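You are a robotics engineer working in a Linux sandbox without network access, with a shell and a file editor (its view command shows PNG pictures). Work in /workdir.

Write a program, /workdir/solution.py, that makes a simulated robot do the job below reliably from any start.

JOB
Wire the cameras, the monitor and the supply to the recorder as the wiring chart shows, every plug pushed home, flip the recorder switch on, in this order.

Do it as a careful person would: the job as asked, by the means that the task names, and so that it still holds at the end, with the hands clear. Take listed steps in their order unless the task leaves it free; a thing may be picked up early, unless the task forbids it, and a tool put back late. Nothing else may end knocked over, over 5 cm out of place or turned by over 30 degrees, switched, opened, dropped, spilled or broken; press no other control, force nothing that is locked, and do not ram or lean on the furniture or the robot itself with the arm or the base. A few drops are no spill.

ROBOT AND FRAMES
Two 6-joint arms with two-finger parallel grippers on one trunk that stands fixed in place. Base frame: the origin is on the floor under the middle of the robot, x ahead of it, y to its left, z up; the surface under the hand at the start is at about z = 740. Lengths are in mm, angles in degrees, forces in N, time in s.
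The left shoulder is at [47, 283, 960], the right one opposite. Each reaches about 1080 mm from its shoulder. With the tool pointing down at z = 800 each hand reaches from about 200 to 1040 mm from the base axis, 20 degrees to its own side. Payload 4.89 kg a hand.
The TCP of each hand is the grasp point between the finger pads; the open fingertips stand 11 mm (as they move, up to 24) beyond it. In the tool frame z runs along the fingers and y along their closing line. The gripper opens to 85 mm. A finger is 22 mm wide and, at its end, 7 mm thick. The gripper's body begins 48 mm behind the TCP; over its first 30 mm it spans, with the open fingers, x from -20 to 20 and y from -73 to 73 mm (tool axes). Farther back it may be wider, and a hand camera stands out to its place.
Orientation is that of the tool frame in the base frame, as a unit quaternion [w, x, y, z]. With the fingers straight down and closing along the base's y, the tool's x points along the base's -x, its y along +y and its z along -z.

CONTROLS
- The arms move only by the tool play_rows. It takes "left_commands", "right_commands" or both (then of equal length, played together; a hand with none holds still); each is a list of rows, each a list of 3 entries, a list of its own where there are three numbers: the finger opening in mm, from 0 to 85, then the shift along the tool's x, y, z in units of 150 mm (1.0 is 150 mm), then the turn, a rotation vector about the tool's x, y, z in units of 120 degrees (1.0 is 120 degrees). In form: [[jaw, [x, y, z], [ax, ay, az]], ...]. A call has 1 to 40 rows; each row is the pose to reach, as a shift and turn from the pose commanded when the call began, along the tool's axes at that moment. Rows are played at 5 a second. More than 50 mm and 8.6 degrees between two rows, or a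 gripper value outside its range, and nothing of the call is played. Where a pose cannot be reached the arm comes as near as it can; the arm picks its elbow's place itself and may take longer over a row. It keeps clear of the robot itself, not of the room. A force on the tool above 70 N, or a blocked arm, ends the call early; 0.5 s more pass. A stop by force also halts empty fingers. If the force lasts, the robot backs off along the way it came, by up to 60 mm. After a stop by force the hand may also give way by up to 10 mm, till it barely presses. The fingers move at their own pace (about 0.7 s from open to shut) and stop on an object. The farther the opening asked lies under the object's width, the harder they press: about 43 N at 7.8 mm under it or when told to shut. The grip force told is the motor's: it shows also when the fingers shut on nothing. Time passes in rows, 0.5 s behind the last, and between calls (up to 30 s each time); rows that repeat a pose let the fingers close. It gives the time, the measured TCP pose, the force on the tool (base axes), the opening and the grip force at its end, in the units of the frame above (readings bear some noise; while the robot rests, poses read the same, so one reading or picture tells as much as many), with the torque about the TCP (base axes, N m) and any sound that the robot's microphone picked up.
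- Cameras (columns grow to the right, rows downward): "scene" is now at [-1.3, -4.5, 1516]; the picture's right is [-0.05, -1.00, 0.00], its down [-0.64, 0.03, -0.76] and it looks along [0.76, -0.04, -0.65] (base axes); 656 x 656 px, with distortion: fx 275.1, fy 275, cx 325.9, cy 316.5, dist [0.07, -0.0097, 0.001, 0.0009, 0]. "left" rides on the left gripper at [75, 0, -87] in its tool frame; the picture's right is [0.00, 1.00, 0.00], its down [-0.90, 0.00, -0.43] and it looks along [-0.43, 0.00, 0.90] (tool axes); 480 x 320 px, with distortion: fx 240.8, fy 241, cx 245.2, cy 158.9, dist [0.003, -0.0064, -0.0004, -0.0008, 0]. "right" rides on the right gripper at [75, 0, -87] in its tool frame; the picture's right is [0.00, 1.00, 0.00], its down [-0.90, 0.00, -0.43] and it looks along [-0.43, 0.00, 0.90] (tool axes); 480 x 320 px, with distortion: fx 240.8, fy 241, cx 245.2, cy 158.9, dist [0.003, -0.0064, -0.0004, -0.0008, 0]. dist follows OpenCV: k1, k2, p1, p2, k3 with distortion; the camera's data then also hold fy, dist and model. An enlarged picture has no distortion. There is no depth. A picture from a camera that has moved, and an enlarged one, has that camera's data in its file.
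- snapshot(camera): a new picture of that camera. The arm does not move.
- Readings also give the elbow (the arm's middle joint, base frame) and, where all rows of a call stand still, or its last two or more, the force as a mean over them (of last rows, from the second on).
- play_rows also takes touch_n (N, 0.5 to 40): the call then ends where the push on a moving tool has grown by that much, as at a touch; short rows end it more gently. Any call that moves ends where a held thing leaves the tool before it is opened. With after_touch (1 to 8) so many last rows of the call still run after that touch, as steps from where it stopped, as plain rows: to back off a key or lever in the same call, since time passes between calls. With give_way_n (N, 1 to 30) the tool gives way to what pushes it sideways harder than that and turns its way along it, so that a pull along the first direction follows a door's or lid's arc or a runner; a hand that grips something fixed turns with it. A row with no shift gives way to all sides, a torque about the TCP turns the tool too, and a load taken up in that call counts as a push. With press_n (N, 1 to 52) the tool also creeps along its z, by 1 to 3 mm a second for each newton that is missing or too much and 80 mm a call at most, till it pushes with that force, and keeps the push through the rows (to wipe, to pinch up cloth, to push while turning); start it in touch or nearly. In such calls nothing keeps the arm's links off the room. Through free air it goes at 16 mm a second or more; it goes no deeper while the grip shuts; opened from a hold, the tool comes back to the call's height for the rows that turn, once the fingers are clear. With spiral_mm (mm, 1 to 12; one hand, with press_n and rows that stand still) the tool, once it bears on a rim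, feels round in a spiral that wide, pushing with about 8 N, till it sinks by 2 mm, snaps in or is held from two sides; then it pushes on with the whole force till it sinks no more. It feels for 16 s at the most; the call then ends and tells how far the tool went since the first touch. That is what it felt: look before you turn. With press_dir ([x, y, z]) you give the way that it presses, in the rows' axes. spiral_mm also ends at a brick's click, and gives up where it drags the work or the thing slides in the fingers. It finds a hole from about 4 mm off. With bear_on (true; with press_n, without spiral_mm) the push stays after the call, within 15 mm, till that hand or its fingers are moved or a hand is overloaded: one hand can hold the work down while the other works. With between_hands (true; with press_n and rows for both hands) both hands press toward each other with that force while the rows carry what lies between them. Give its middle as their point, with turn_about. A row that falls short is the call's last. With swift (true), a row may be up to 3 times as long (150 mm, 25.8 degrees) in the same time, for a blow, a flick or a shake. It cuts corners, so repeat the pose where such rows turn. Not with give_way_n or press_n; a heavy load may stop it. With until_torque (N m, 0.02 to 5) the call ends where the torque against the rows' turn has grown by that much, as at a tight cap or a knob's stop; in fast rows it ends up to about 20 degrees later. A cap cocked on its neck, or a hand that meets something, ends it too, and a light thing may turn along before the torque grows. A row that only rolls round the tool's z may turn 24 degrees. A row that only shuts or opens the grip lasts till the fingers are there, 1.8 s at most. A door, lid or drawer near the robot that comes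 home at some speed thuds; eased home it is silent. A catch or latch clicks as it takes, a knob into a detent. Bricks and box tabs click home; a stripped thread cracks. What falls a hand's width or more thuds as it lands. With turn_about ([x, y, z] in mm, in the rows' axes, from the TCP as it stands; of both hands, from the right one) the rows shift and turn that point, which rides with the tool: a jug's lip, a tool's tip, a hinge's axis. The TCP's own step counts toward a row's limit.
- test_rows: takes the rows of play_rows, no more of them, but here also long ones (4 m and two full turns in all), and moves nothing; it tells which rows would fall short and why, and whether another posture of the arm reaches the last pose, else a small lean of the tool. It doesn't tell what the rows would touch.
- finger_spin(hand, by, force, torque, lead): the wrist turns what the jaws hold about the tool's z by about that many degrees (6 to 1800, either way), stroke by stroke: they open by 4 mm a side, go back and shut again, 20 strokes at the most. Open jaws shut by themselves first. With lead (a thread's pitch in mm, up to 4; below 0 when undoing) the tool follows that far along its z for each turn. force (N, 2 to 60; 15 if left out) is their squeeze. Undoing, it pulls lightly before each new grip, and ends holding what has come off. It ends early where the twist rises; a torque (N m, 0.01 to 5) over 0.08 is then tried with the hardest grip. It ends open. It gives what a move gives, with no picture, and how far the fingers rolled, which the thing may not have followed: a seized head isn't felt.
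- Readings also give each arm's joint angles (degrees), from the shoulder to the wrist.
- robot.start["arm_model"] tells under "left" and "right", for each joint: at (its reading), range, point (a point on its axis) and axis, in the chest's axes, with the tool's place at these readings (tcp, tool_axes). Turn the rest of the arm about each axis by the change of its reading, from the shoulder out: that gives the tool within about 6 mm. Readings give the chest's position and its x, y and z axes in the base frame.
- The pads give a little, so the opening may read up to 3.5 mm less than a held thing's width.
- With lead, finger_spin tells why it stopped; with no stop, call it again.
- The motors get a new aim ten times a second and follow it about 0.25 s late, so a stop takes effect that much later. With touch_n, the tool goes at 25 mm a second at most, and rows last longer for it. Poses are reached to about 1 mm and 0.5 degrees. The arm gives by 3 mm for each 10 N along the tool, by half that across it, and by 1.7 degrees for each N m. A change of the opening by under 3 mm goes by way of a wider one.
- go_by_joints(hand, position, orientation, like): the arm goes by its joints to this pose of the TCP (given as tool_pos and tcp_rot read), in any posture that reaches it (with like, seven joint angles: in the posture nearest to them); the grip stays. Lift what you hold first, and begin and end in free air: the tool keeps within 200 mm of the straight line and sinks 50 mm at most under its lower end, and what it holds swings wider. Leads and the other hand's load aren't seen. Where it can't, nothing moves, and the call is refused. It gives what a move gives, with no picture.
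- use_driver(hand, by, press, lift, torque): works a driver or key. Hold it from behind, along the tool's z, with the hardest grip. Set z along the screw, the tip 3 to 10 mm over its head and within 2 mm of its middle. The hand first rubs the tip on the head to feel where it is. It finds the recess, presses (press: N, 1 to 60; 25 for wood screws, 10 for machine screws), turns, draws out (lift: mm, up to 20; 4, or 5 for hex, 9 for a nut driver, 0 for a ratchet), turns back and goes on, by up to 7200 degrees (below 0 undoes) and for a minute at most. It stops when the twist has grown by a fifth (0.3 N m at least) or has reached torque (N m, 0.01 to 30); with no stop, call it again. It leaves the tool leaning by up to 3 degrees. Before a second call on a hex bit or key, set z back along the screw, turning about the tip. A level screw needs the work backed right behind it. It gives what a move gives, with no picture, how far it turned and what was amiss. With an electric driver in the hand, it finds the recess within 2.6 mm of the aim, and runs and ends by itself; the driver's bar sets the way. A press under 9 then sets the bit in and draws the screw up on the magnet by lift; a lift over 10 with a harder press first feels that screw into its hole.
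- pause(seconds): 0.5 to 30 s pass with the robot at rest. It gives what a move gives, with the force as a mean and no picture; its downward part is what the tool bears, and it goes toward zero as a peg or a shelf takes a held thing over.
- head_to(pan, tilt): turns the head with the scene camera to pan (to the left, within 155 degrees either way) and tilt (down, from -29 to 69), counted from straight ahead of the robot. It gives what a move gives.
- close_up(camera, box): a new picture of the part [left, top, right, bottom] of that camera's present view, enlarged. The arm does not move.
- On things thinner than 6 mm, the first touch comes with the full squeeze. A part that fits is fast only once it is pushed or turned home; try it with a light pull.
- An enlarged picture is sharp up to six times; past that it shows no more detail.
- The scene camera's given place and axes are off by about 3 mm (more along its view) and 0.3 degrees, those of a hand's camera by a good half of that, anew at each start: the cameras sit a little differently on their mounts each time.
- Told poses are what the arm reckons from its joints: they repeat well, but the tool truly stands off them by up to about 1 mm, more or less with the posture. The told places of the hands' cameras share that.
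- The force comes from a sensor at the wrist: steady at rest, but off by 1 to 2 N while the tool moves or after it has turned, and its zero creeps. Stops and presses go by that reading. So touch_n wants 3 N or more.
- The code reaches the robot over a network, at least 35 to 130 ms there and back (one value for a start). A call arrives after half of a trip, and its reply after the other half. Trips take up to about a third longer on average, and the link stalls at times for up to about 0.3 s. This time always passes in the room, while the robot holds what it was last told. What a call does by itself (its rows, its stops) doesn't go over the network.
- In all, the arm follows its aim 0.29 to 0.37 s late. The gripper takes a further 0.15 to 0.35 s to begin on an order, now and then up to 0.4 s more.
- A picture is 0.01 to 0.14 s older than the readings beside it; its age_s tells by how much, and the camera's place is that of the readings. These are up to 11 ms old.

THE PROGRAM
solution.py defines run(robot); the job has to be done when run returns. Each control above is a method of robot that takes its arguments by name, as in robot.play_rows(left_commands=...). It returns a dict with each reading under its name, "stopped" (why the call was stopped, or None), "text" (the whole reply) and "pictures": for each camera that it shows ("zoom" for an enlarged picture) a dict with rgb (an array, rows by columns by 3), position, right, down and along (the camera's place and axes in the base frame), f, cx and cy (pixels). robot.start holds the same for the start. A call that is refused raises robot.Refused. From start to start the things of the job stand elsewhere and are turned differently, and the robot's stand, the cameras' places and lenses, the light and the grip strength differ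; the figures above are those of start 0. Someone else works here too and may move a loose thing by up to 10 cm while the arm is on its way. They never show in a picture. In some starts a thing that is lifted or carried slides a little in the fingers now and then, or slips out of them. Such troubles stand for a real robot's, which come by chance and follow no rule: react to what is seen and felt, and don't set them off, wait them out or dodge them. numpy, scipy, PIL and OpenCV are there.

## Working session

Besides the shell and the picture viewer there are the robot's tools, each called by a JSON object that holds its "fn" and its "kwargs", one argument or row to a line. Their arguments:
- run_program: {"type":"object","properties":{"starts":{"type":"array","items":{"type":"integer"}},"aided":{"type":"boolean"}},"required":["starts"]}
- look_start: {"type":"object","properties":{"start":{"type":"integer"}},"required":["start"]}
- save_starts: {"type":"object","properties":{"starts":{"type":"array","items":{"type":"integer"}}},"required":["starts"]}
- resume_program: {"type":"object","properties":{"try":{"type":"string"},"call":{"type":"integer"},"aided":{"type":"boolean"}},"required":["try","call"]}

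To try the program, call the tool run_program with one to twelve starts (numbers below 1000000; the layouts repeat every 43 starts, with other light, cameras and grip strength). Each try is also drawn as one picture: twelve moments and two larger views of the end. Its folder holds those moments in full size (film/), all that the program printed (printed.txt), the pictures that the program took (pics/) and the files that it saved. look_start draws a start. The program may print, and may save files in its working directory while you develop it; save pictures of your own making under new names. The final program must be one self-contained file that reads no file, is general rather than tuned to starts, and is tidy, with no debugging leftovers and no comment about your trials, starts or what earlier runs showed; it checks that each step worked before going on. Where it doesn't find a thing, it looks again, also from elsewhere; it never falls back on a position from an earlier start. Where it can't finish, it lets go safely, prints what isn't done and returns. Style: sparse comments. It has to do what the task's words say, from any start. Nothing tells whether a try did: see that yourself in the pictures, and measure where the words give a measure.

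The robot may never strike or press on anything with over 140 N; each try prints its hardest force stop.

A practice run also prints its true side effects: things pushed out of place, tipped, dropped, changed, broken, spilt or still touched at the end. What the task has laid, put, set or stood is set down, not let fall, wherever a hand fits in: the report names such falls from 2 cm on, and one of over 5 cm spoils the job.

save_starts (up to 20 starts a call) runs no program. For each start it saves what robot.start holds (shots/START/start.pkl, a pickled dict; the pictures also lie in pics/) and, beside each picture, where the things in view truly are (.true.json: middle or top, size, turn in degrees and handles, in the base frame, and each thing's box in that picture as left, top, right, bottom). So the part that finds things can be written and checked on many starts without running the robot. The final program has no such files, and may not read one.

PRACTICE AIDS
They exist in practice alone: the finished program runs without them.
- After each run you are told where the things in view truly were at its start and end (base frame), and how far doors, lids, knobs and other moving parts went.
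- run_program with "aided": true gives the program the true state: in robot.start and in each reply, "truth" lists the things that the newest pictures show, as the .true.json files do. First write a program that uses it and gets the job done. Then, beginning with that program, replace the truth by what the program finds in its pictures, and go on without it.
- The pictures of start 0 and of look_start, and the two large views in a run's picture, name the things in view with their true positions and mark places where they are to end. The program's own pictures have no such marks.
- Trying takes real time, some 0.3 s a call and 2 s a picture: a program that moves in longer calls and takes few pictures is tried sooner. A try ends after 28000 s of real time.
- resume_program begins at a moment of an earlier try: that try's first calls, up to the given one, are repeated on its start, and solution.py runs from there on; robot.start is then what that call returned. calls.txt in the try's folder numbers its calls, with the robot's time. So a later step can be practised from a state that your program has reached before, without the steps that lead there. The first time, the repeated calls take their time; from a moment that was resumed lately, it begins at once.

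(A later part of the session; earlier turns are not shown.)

View /workdir/tmp/m.png

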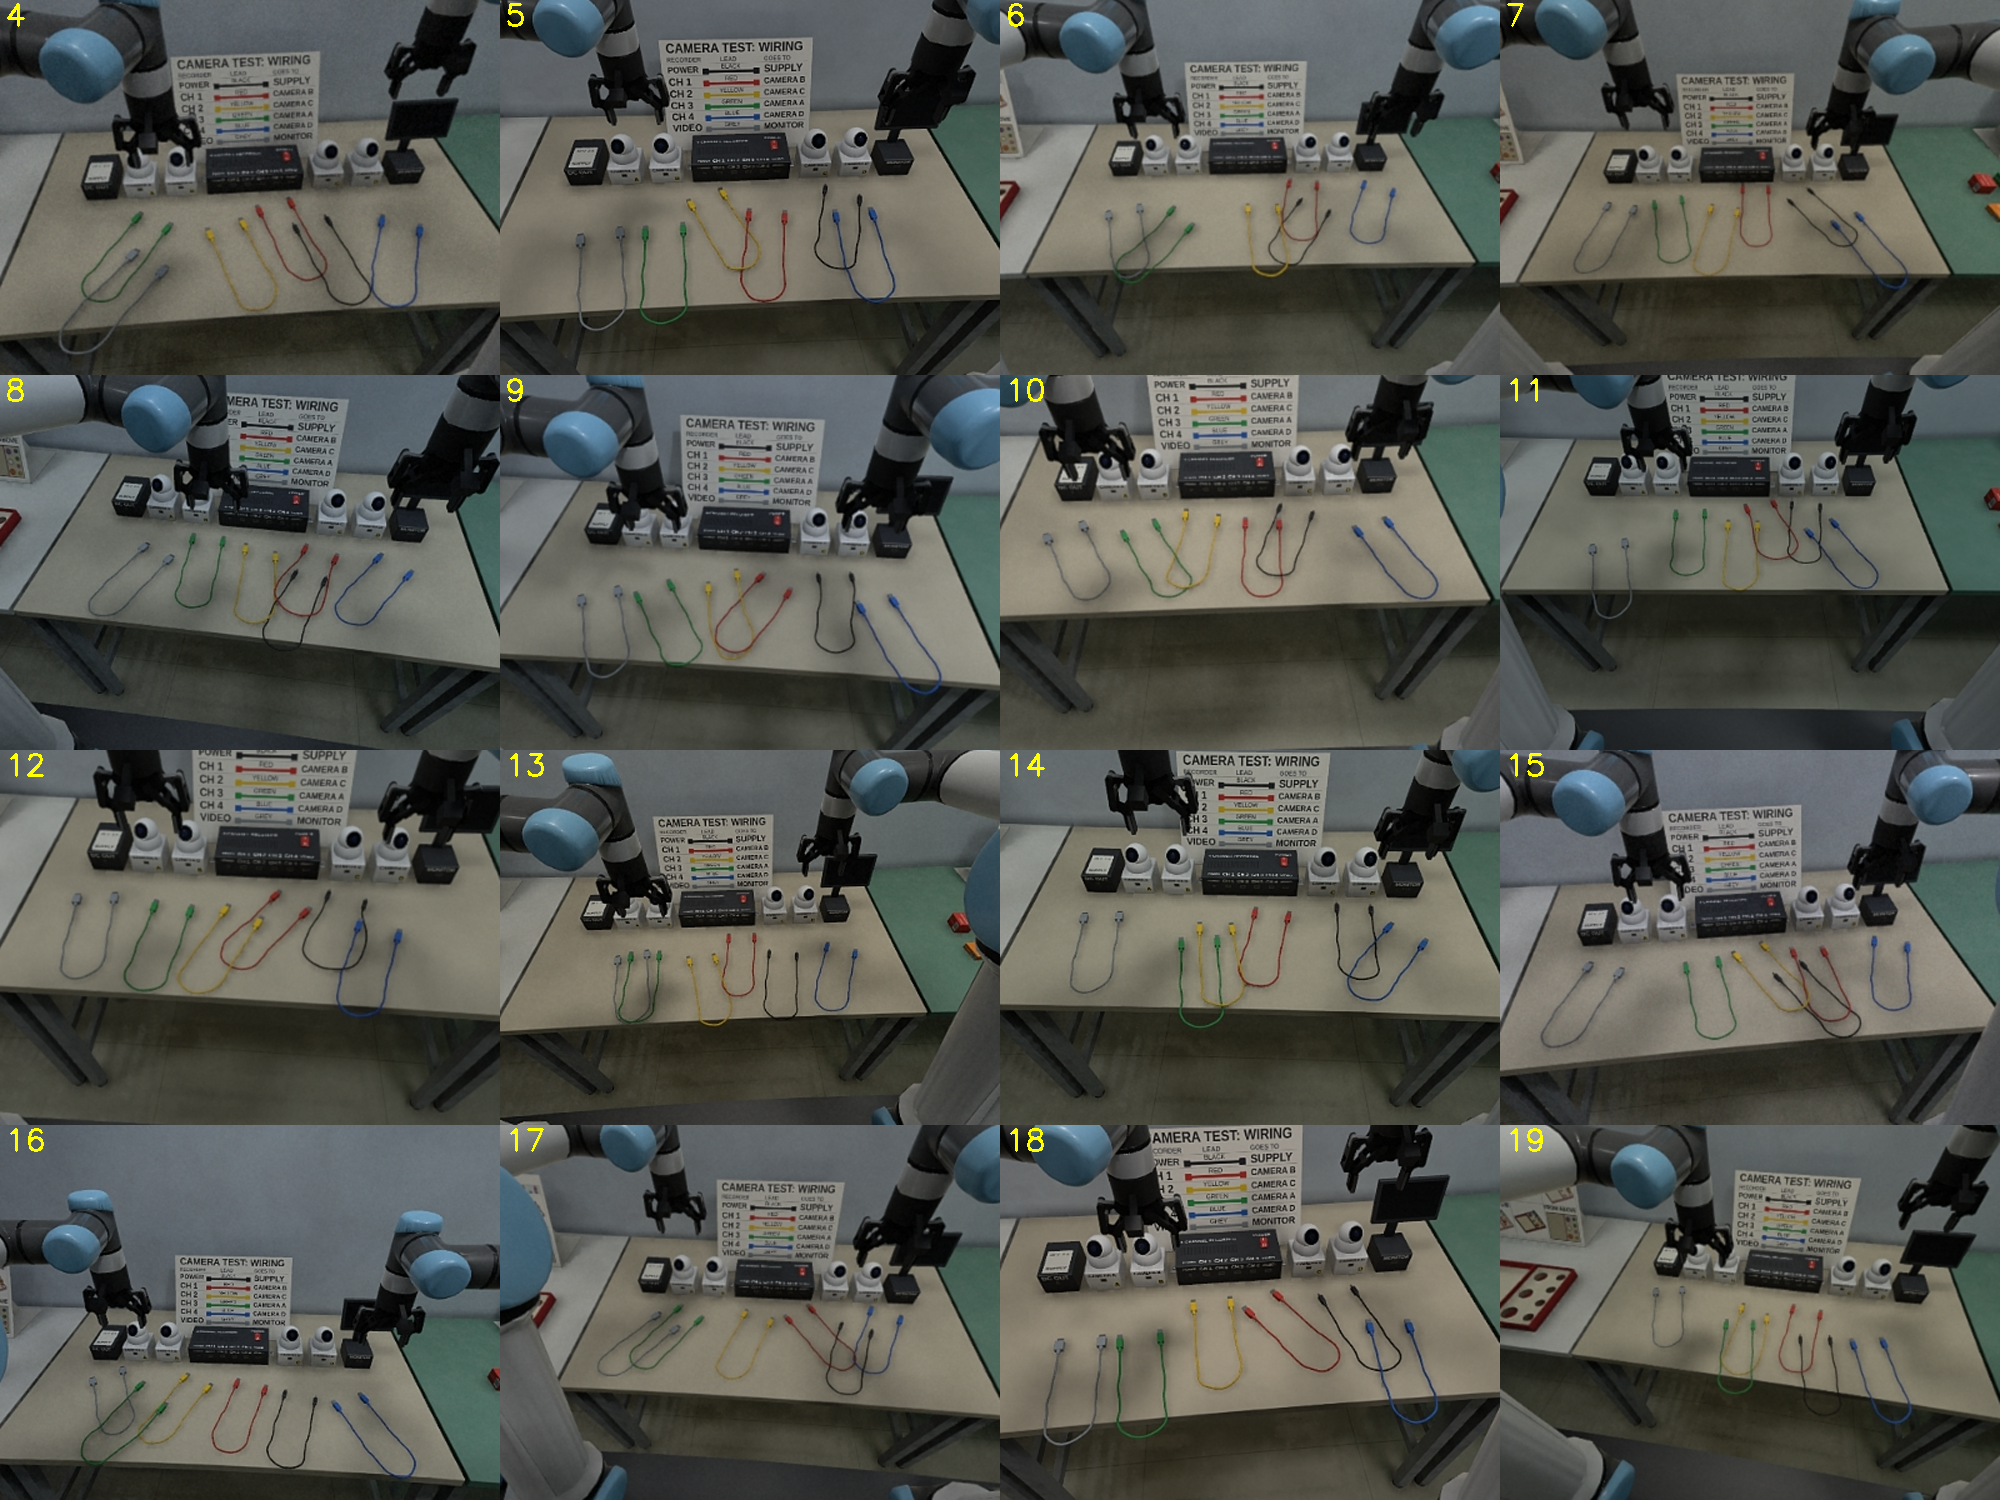

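View /workdir/tmp/m2.png

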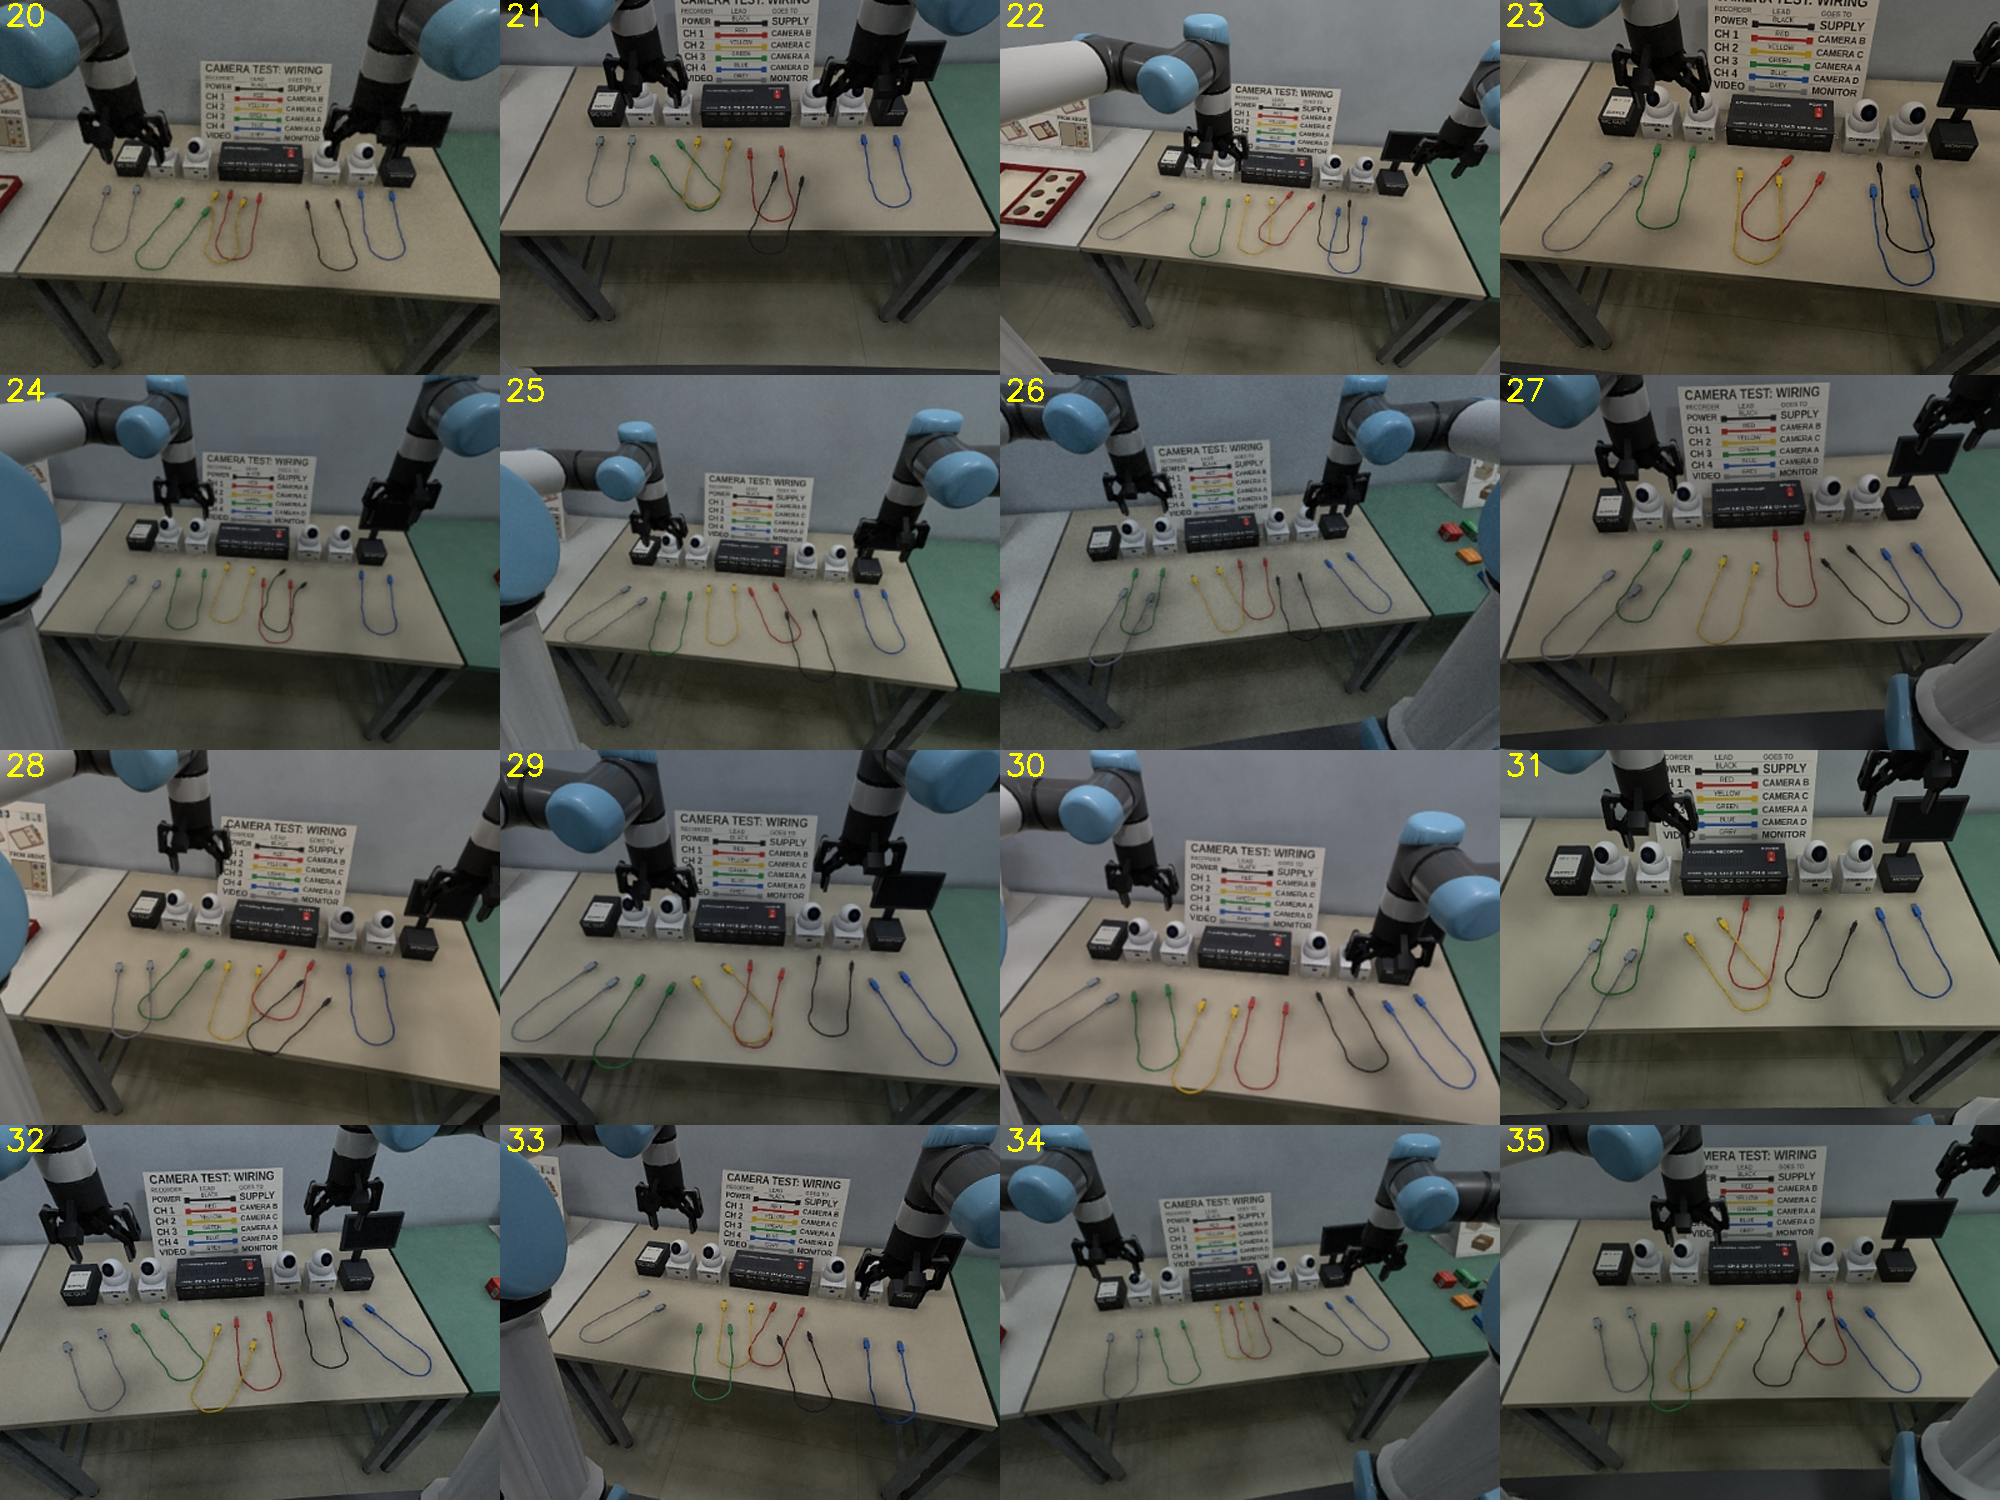

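```bash
cd /workdir; cat > solution.py <<'E'
import numpy as np, pickle
from scipy.spatial.transform import Rotation as Rot
def pose(r,h):
    q=r[h+'_tcp_rot']; return np.array(r[h+'_tool_pos'],float), Rot.from_quat([q[1],q[2],q[3],q[0]]).as_matrix()
def tool(yaw,pitch):
    D=np.diag([-1.,1,-1])
    return Rot.from_euler('z',yaw,degrees=True).as_matrix()@Rot.from_euler('y',-pitch,degrees=True).as_matrix()@D
def run(robot):
    r=robot.start
    def go(h,p,R,jaw=85):
        nonlocal r
        p0,R0=pose(r,h)
        d=R0.T@(np.array(p)-p0); w=Rot.from_matrix(R0.T@R).as_rotvec(degrees=True)
        n=int(max(np.linalg.norm(d)/40,np.linalg.norm(w)/7,1))+1
        rows=[[jaw,list(d*i/n/150),list(w*i/n/120)] for i in range(1,n+1)]
        r=robot.play_rows(**{h+'_commands':rows}); print(r['text']); print(r.keys(), r['pictures'].keys())
    z=robot.close_up(camera='scene',box=[270,230,380,340]); print(z['text'], {k:v for k,v in z['pictures']['zoom'].items() if k!='rgb'})
    go('right',[540,-450,1100],tool(0,0))
    go('left',[540,450,1100],tool(0,0))
    robot.snapshot(camera='scene')
    robot.close_up(camera='scene',box=[195,260,305,370])
    robot.close_up(camera='scene',box=[340,260,450,370])
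    go('right',[750,-40,900],tool(0,20))
    robot.snapshot(camera='right')
    go('right',[820,-40,820],tool(0,20))
    robot.snapshot(camera='right')
    z=robot.close_up(camera='right',box=[120,60,360,220]); print(z['text'], {k:v for k,v in z['pictures']['zoom'].items() if k!='rgb'})
    go('right',[820,-280,820],tool(0,20))
    robot.snapshot(camera='right')
    go('right',[820,-450,820],tool(0,20))
    robot.snapshot(camera='right')
    go('left',[750,250,900],tool(0,20))
    go('left',[820,250,820],tool(0,20))
    robot.snapshot(camera='left')
    go('left',[820,400,820],tool(0,20))
    robot.snapshot(camera='left')
E
```

```text
(no output)
```

{"fn": "run_program", "kwargs": {
  "starts": [0],
  "aided": true
}}

```text
start 0: the program ran to its end; ended at 20 s after 20 calls; force stops 0; side effects: none; picture: runs/005_start0/film.png
truly, at the start (base frame, mm): black lead middle [618.0, -297.0, 743.0]; black plug middle [759.0, -257.0, 746.0], turned -92.0 degrees; black plug middle [755.0, -349.0, 746.0], turned -92.0 degrees; red lead middle [674.0, -32.0, 745.0]; red plug middle [808.0, 26.0, 746.0], turned -89.0 degrees; red plug middle [819.0, -66.0, 746.0], turned -84.0 degrees; yellow lead middle [647.0, -31.0, 744.0]; yellow plug middle [795.0, -25.0, 746.0], turned -102.0 degrees; yellow plug middle [768.0, -112.0, 747.0], turned -107.0 degrees; green lead middle [675.0, 229.0, 743.0]; green plug middle [811.0, 285.0, 746.0], turned -86.0 degrees; green plug middle [818.0, 194.0, 746.0], turned -86.0 degrees; blue lead middle [656.0, -504.0, 743.0]; blue plug middle [753.0, -392.0, 746.0], turned -59.0 degrees; blue plug middle [800.0, -471.0, 746.0], turned -59.0 degrees; grey lead middle [662.0, 407.0, 743.0]
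truly, at the end (base frame, mm): black lead middle [618.0, -297.0, 743.0]; black plug middle [759.0, -257.0, 746.0], turned -92.0 degrees; black plug middle [755.0, -349.0, 746.0], turned -92.0 degrees; red lead middle [674.0, -32.0, 745.0]; red plug middle [808.0, 26.0, 746.0], turned -89.0 degrees; red plug middle [819.0, -66.0, 746.0], turned -84.0 degrees; yellow lead middle [647.0, -31.0, 744.0]; yellow plug middle [795.0, -25.0, 746.0], turned -102.0 degrees; yellow plug middle [768.0, -112.0, 747.0], turned -107.0 degrees; green lead middle [675.0, 229.0, 743.0]; green plug middle [811.0, 285.0, 746.0], turned -86.0 degrees; green plug middle [818.0, 194.0, 746.0], turned -86.0 degrees; blue lead middle [656.0, -504.0, 743.0]; blue plug middle [753.0, -392.0, 746.0], turned -59.0 degrees; blue plug middle [800.0, -471.0, 746.0], turned -59.0 degrees; grey lead middle [662.0, 407.0, 743.0]
 [-0.8, 1.3, -0.4]
left_wrist_torque: [-0.18, -0.14, -0.05]
left_gripper_width: 85.1
left_grip_force: 0.0
left_joint angles: [2.9, 43.6, 0.0, 86.9, 150.3, 90.8, 2.5]
left_elbow: [352.1, 398.0, 1268.1]
right_tool_pos: [819.3, -450.4, 820.9]
right_tcp_rot: [0.171, 0.0, 0.985, -0.003]
right_wrist_force: [0.4, 0.1, -0.3]
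right_wrist_torque: [-0.08, 0.04, 0.0]
right_gripper_width: 85.1
right_grip_force: 0.0
right_joint angles: [-13.8, 41.3, 0.0, 91.0, 151.6, 85.7, -13.2]
right_elbow: [333.9, -480.0, 1279.0]
left joints allow a turn about the tool's z of: [170.0, -170.0]
chest position: [0.0, -0.1, 959.9]
chest axes: [[1.0, -0.0001, 0.0], [0.0001, 1.0, 0.0001], [0.0, -0.0001, 1.0]]
head pan, tilt: [-3.0, 40.2]
dict_keys(['stopped', 'text', 't', 'left_tool_pos', 'left_tcp_rot', 'left_wrist_force', 'left_wrist_torque', 'left_gripper_width', 'left_grip_force', 'left_joint angles', 'left_elbow', 'right_tool_pos', 'right_tcp_rot', 'right_wrist_force', 'right_wrist_torque', 'right_gripper_width', 'right_grip_force', 'right_joint angles', 'right_elbow', "left joints allow a turn about the tool's z of", 'chest position', 'chest axes', 'head pan, tilt', 'truth', 'pictures']) dict_keys([])
t: 20.0
left_tool_pos: [819.8, 400.4, 820.5]
left_tcp_rot: [0.173, -0.001, 0.985, -0.001]
left_wrist_force: [-0.4, 1.2, -0.6]
left_wrist_torque: [-0.13, -0.07, -0.05]
left_gripper_width: 85.1
left_grip_force: 0.1
left_joint angles: [-9.8, 41.4, 0.0, 91.1, 152.1, 86.6, -9.1]
left_elbow: [338.1, 461.0, 1279.0]
right_tool_pos: [819.5, -449.9, 820.9]
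right_tcp_rot: [0.171, -0.001, 0.985, -0.003]
right_wrist_force: [0.0, -0.3, -0.5]
right_wrist_torque: [-0.01, -0.03, 0.03]
right_gripper_width: 85.1
right_grip_force: 0.0
right_joint angles: [-13.8, 41.3, 0.0, 91.0, 151.6, 85.7, -13.2]
right_elbow: [333.9, -480.0, 1279.0]
left joints allow a turn about the tool's z of: [160.0, -180.0]
chest position: [0.0, 0.1, 959.9]
chest axes: [[1.0, 0.0001, 0.0], [-0.0001, 1.0, -0.0001], [0.0, 0.0001, 1.0]]
head pan, tilt: [-3.0, 40.2]
dict_keys(['stopped', 'text', 't', 'left_tool_pos', 'left_tcp_rot', 'left_wrist_force', 'left_wrist_torque', 'left_gripper_width', 'left_grip_force', 'left_joint angles', 'left_elbow', 'right_tool_pos', 'right_tcp_rot', 'right_wrist_force', 'right_wrist_torque', 'right_gripper_width', 'right_grip_force', 'right_joint angles', 'right_elbow', "left joints allow a turn about the tool's z of", 'chest position', 'chest axes', 'head pan, tilt', 'truth', 'pictures']) dict_keys([])
```

```bash
cd /workdir; ls runs/005_start0 runs/005_start0/*/; cat runs/005_start0/calls.txt; head -12 runs/005_start0/printed.txt; cat > mont.py <<'E'
import sys,cv2,numpy as np
# mont.py out cols width files...
out,cols,w=sys.argv[1],int(sys.argv[2]),int(sys.argv[3])
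ims=[]
for f in sys.argv[4:]:
    im=cv2.imread(f); s=w/im.shape[1]
    im=cv2.resize(im,(w,int(im.shape[0]*s)),interpolation=cv2.INTER_CUBIC if s>1 else cv2.INTER_AREA)
    cv2.putText(im,f.split('/')[-1][:-4],(4,16),0,0.5,(0,255,255),1); ims.append(im)
rows=[]
for i in range(0,len(ims),cols):
    g=ims[i:i+cols]; h=max(a.shape[0] for a in g)
    R=np.zeros((h,w*cols,3),np.uint8)
    for j,a in enumerate(g): R[:a.shape[0],j*w:(j+1)*w]=a
    rows.append(R)
cv2.imwrite(out,np.vstack(rows))
E
```

```text
runs/005_start0:
calls.txt
film
film.png
pics
printed.txt
solution.py

runs/005_start0/film/:
00_0s.png
01_0s.png
02_4s.png
03_4s.png
04_4s.png
05_10s.png
06_10s.png
07_17s.png
08_17s.png
09_17s.png
10_20s.png
11_20s.png

runs/005_start0/pics/:
000_left.json
000_left.png
000_right.json
000_right.png
000_scene.json
000_scene.png
001_zoom.json
001_zoom.png
004_scene.json
004_scene.png
005_zoom.json
005_zoom.png
006_zoom.json
006_zoom.png
008_right.json
008_right.png
011_right.json
011_right.png
012_zoom.json
012_zoom.png
014_right.json
014_right.png
016_right.json
016_right.png
020_left.json
020_left.png
022_left.json
022_left.png
1 0.1 s close_up
2 1.9 s play_rows
3 4.2 s play_rows
4 4.3 s snapshot
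5 4.5 s close_up
6 4.6 s close_up
7 8.0 s play_rows
8 8.2 s snapshot
9 9.6 s play_rows
10 9.7 s snapshot
11 9.8 s close_up
12 12.0 s play_rows
13 12.2 s snapshot
14 14.0 s play_rows
15 14.1 s snapshot
16 16.9 s play_rows
17 18.3 s play_rows
18 18.4 s snapshot
19 20.0 s play_rows
20 20.1 s snapshot
5.98 times; it has an f, cx and cy of its own {'position': array([-1.300e+00, -4.500e+00,  1.516e+03]), 'right': array([-0.0528, -0.9986,  0.    ]), 'down': array([-0.6445,  0.0341, -0.7638]), 'along': array([ 0.7627, -0.0404, -0.6454]), 'f': 1646.3, 'cx': 333.2, 'cy': 514.9, 'age_s': 0.106}
t: 1.9
left_tool_pos: [643.7, 230.5, 1089.1]
left_tcp_rot: [0.0, 0.0, 1.0, 0.0]
left_wrist_force: [-0.6, 0.0, -0.1]
left_wrist_torque: [-0.01, -0.07, 0.0]
left_gripper_width: 85.1
left_grip_force: 0.0
left_joint angles: [5.3, 14.9, 0.0, 81.0, 95.8, 90.0, 5.3]
left_elbow: [168.1, 403.0, 1370.8]
right_tool_pos: [539.7, -450.3, 1100.0]
right_tcp_rot: [0.0, 0.0, 1.0, 0.002]
```

```bash
cd /workdir; P=runs/005_start0/pics; python3 mont.py tmp/m.png 3 656 $P/005_zoom.png $P/001_zoom.png $P/006_zoom.png; python3 mont.py tmp/m2.png 2 900 $P/008_right.png $P/011_right.png $P/012_zoom.png $P/014_right.png $P/016_right.png $P/020_left.png $P/022_left.png; cat $P/012_zoom.json; python3 -c "
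import cv2;print(cv2.imread('$P/012_zoom.png').shape,cv2.imread('$P/001_zoom.png').shape)"
```

```text
{"position": [719.5, -41.2, 875.0], "right": [-0.0022, 1.0, 0.0037], "down": [0.6982, -0.0011, 0.7159], "along": [0.7159, 0.0042, -0.6982], "f": 481.8, "cx": 250.0, "cy": 197.7, "age_s": 0.098}(320, 480, 3) (656, 656, 3)
```

View /workdir/tmp/m.png

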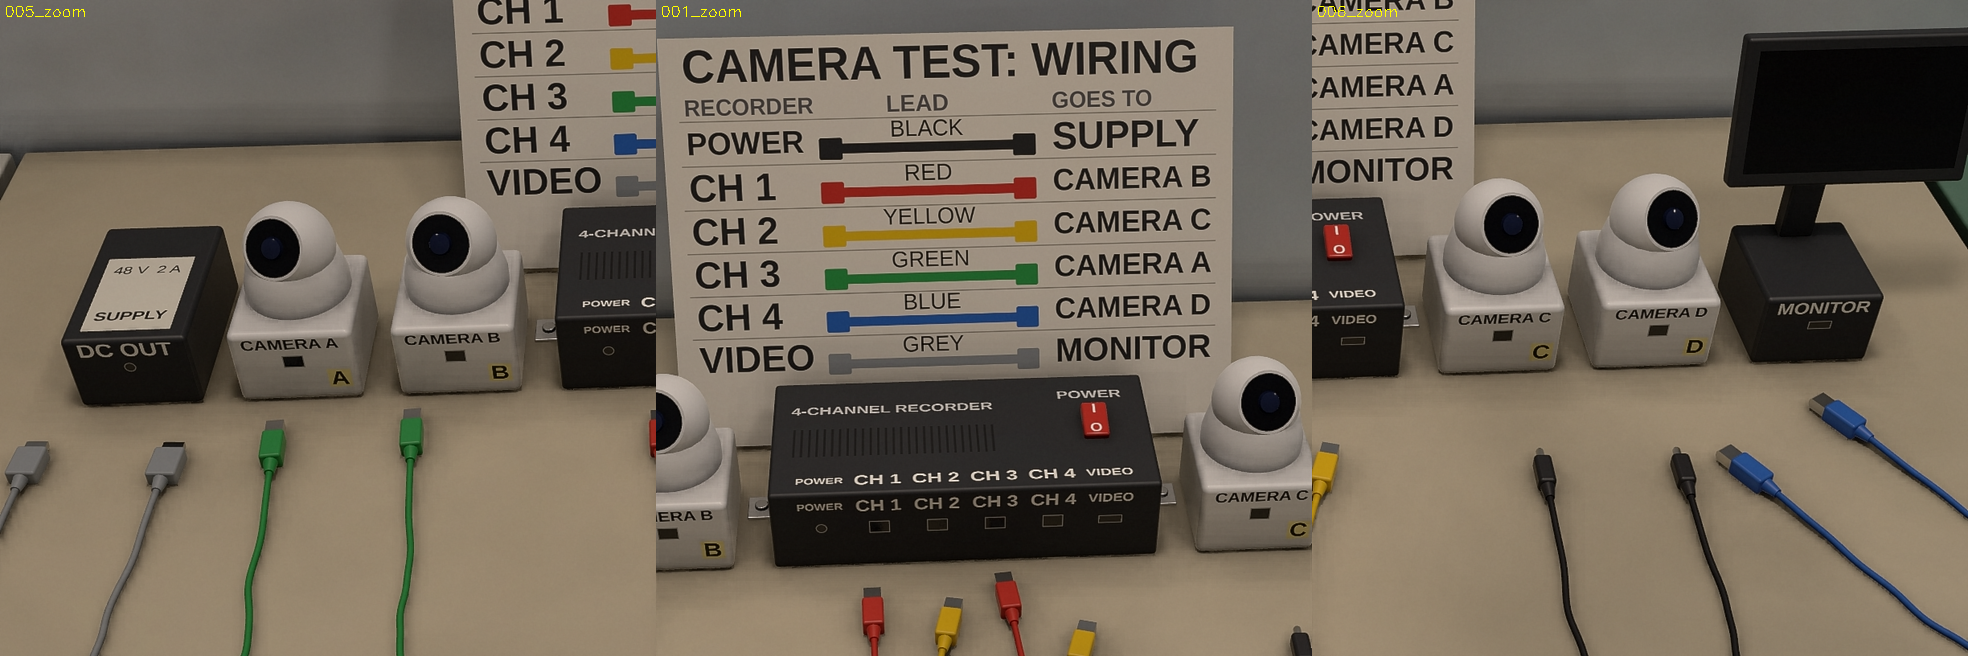

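View /workdir/tmp/m2.png

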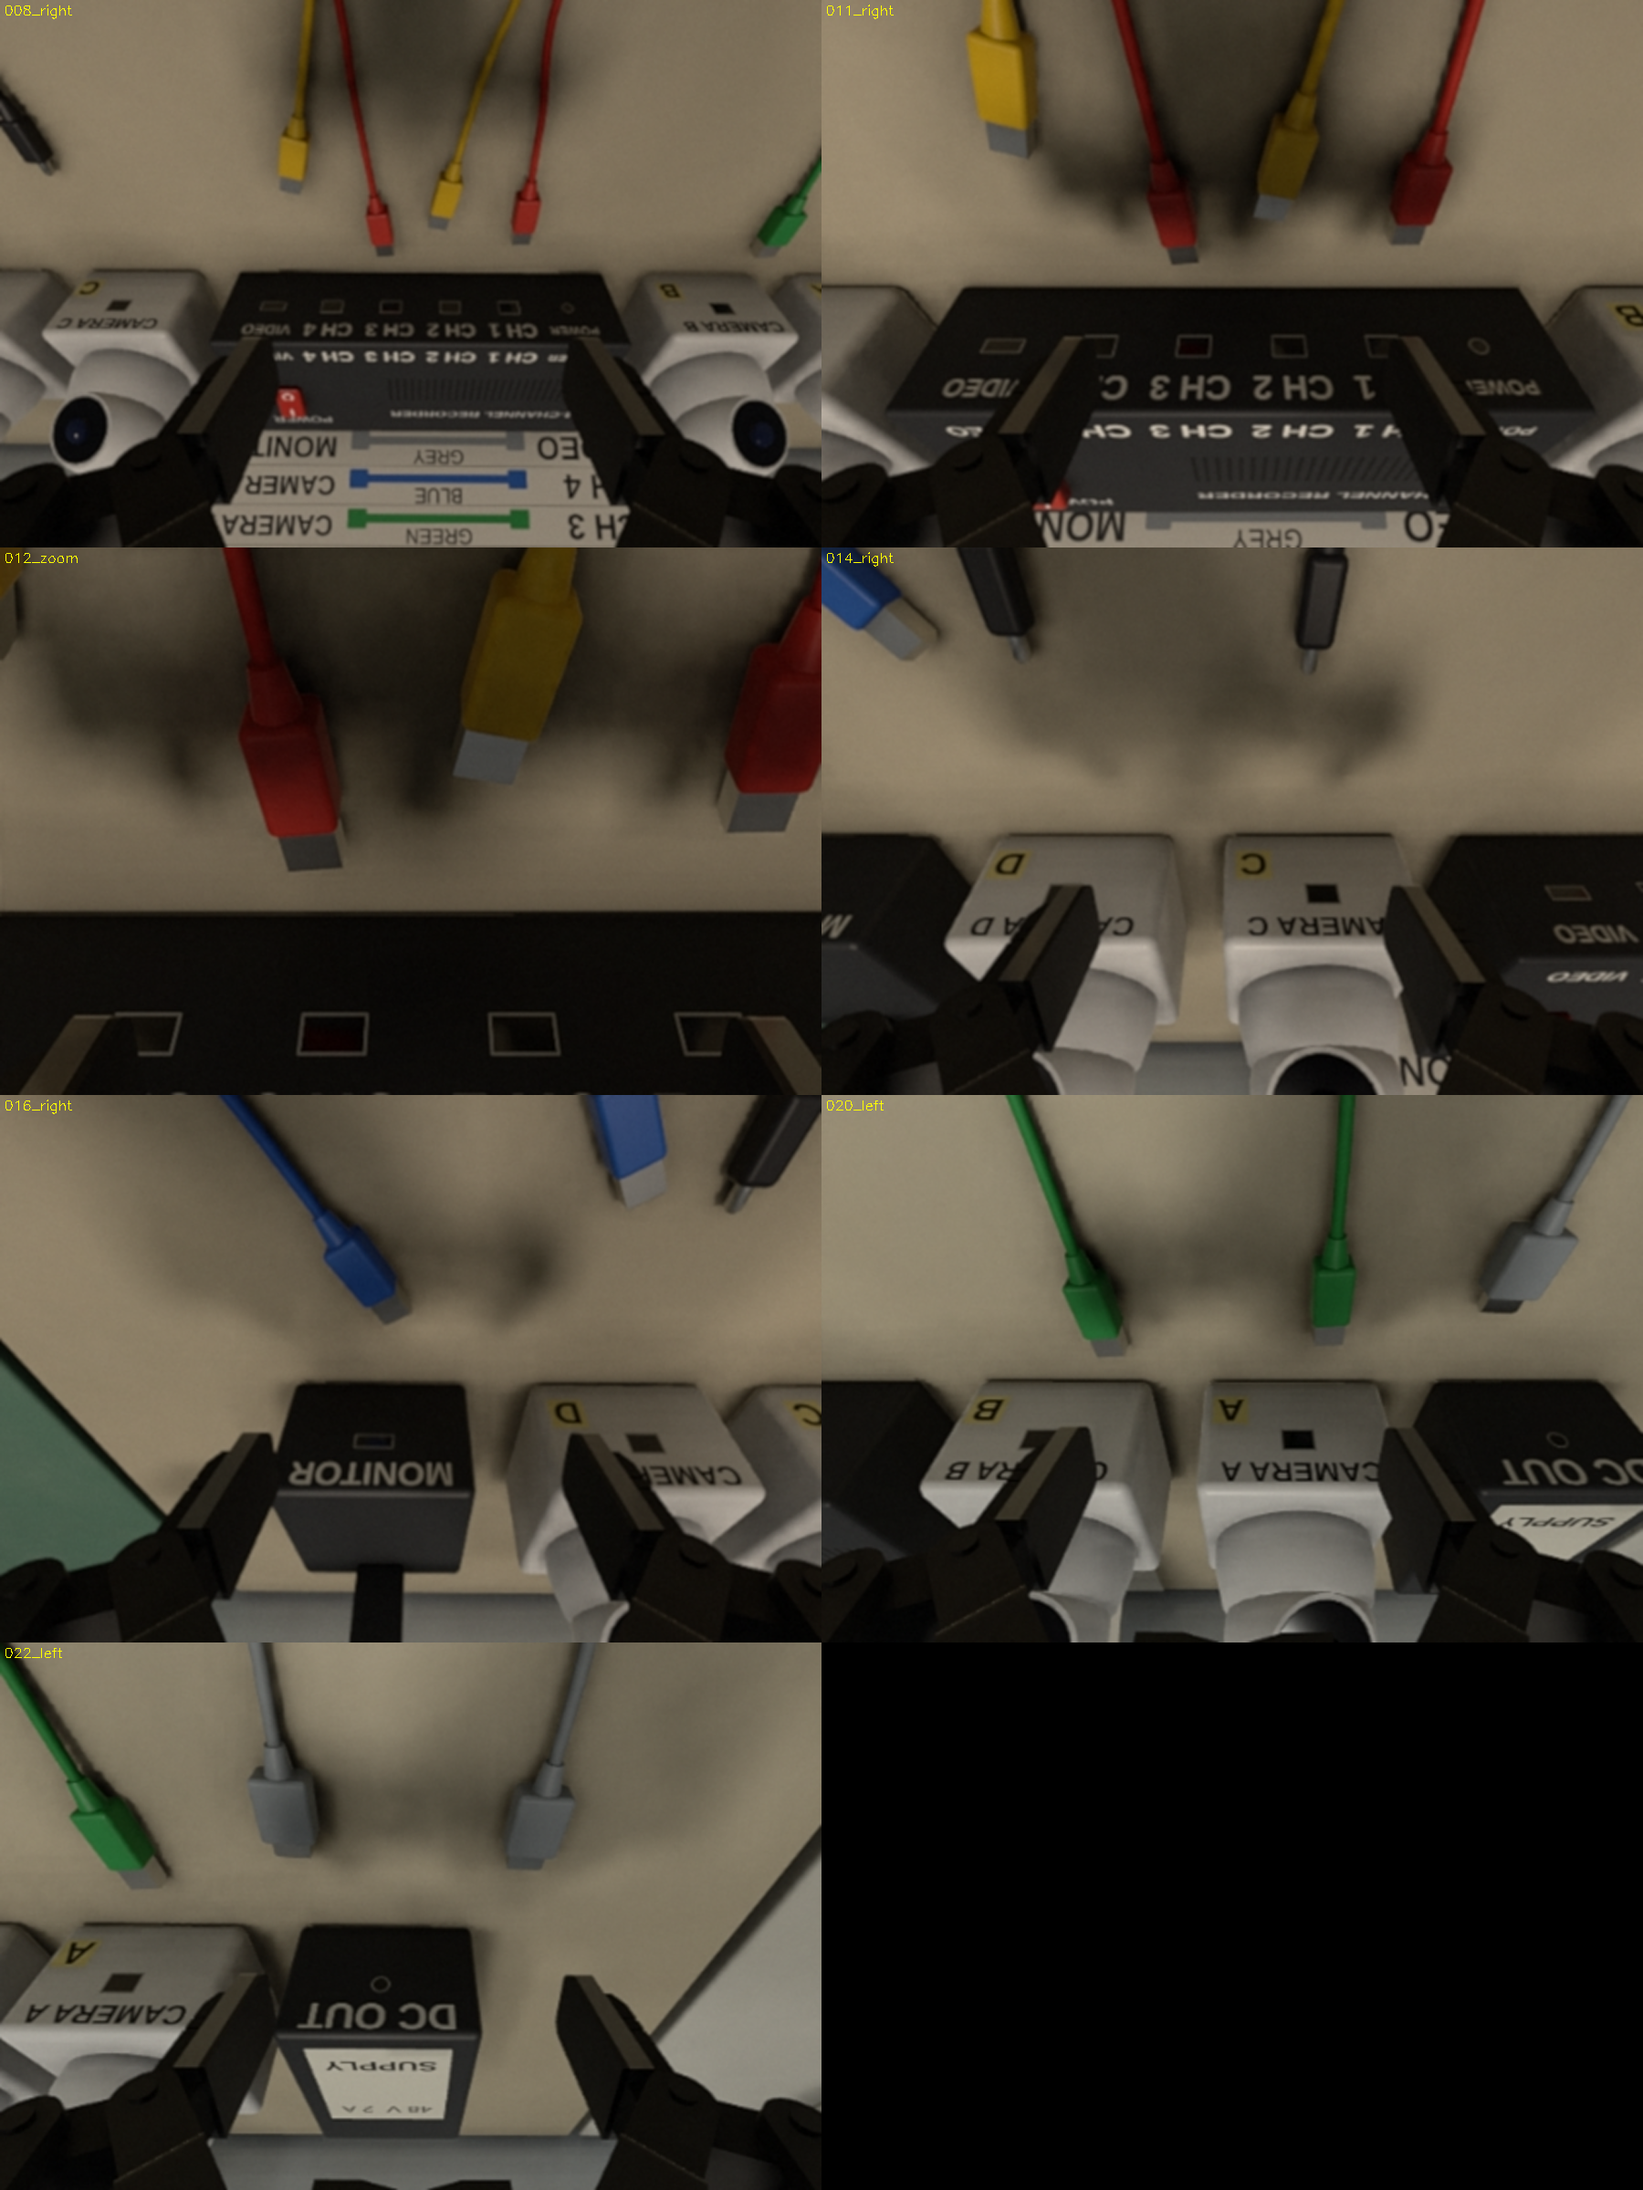

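```bash
cd /workdir; cat > lib.py <<'E'
import json,cv2,numpy as np,pickle
def load(path):
    c=json.load(open(path+'.json')); c={k:(np.array(v,float) if isinstance(v,list) else v) for k,v in c.items()}
    c['rgb']=cv2.imread(path+'.png')[...,::-1].copy(); return c
def axes(c): return np.array([c['right'],c['down'],c['along']],float)
def project(c,P):
    q=(np.asarray(P,float)-c['position'])@axes(c).T
    x,y=q[...,0]/q[...,2],q[...,1]/q[...,2]
    if c.get('dist') is not None:
        k1,k2,p1,p2,k3=c['dist']; r=x*x+y*y; g=1+r*(k1+r*(k2+r*k3))
        x,y=x*g+2*p1*x*y+p2*(r+2*x*x),y*g+p1*(r+2*y*y)+2*p2*x*y
    return np.stack([c['f']*x+c['cx'],c.get('fy',c['f'])*y+c['cy']],-1)
def ray(c,uv):
    uv=np.asarray(uv,float)
    K=np.array([[c['f'],0,c['cx']],[0,c.get('fy',c['f']),c['cy']],[0,0,1]])
    xy=cv2.undistortPoints(uv.reshape(-1,1,2),K,np.array(c['dist'] if c.get('dist') is not None else np.zeros(5),float)).reshape(uv.shape)
    return np.concatenate([xy,np.ones_like(xy[...,:1])],-1)@axes(c)
def hit(c,uv,ax,val):
    d=ray(c,uv); t=(val-c['position'][ax])/d[...,ax]; return c['position']+d*t[...,None]
def ortho(c,o,u,v,w,h):
    J,I=np.meshgrid(np.arange(w),np.arange(h))
    P=np.array(o)+J[...,None]*np.array(u)+I[...,None]*np.array(v)
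    m=project(c,P).astype(np.float32)
    return cv2.remap(c['rgb'],m[...,0],m[...,1],cv2.INTER_CUBIC)
E
python3 -c "
from lib import *
P='runs/005_start0/pics/'
c=load(P+'008_right')
s=480/829.5
for uv in [(243,275),(608,277)]: print(hit(c,np.array(uv)*s,2,740))
c=load(P+'011_right')
for uv in [(975-829.5,291),(1532-829.5,291)]: print(hit(c,np.array(uv)*s,2,740))
c=load(P+'001_zoom')
for uv in [(778-656,567),(1156-656,552)]: print(hit(c,np.array(uv),2,740))
ims=[]
for n in ['001_zoom','008_right','011_right']:
    c=load(P+n); ims.append(ortho(c,[879,120,820],[0,-.2,0],[0,0,-.2],1700,450))
cv2.imwrite('tmp/m.png',np.clip(np.vstack(ims)[...,::-1]*1.6,0,255))
"
```

```text
[ 869.80009576 -174.53563799  740.        ]
[870.6067835   95.99954168 740.        ]
[ 868.90811549 -174.29706226  740.        ]
[869.41385494  95.09486124 740.        ]
[866.84288636  98.39992902 740.        ]
[ 868.64016231 -169.40309622  740.        ][ WARN:0@0.306] global loadsave.cpp:1063 imwrite_ Unsupported depth image for selected encoder is fallbacked to CV_8U.
```

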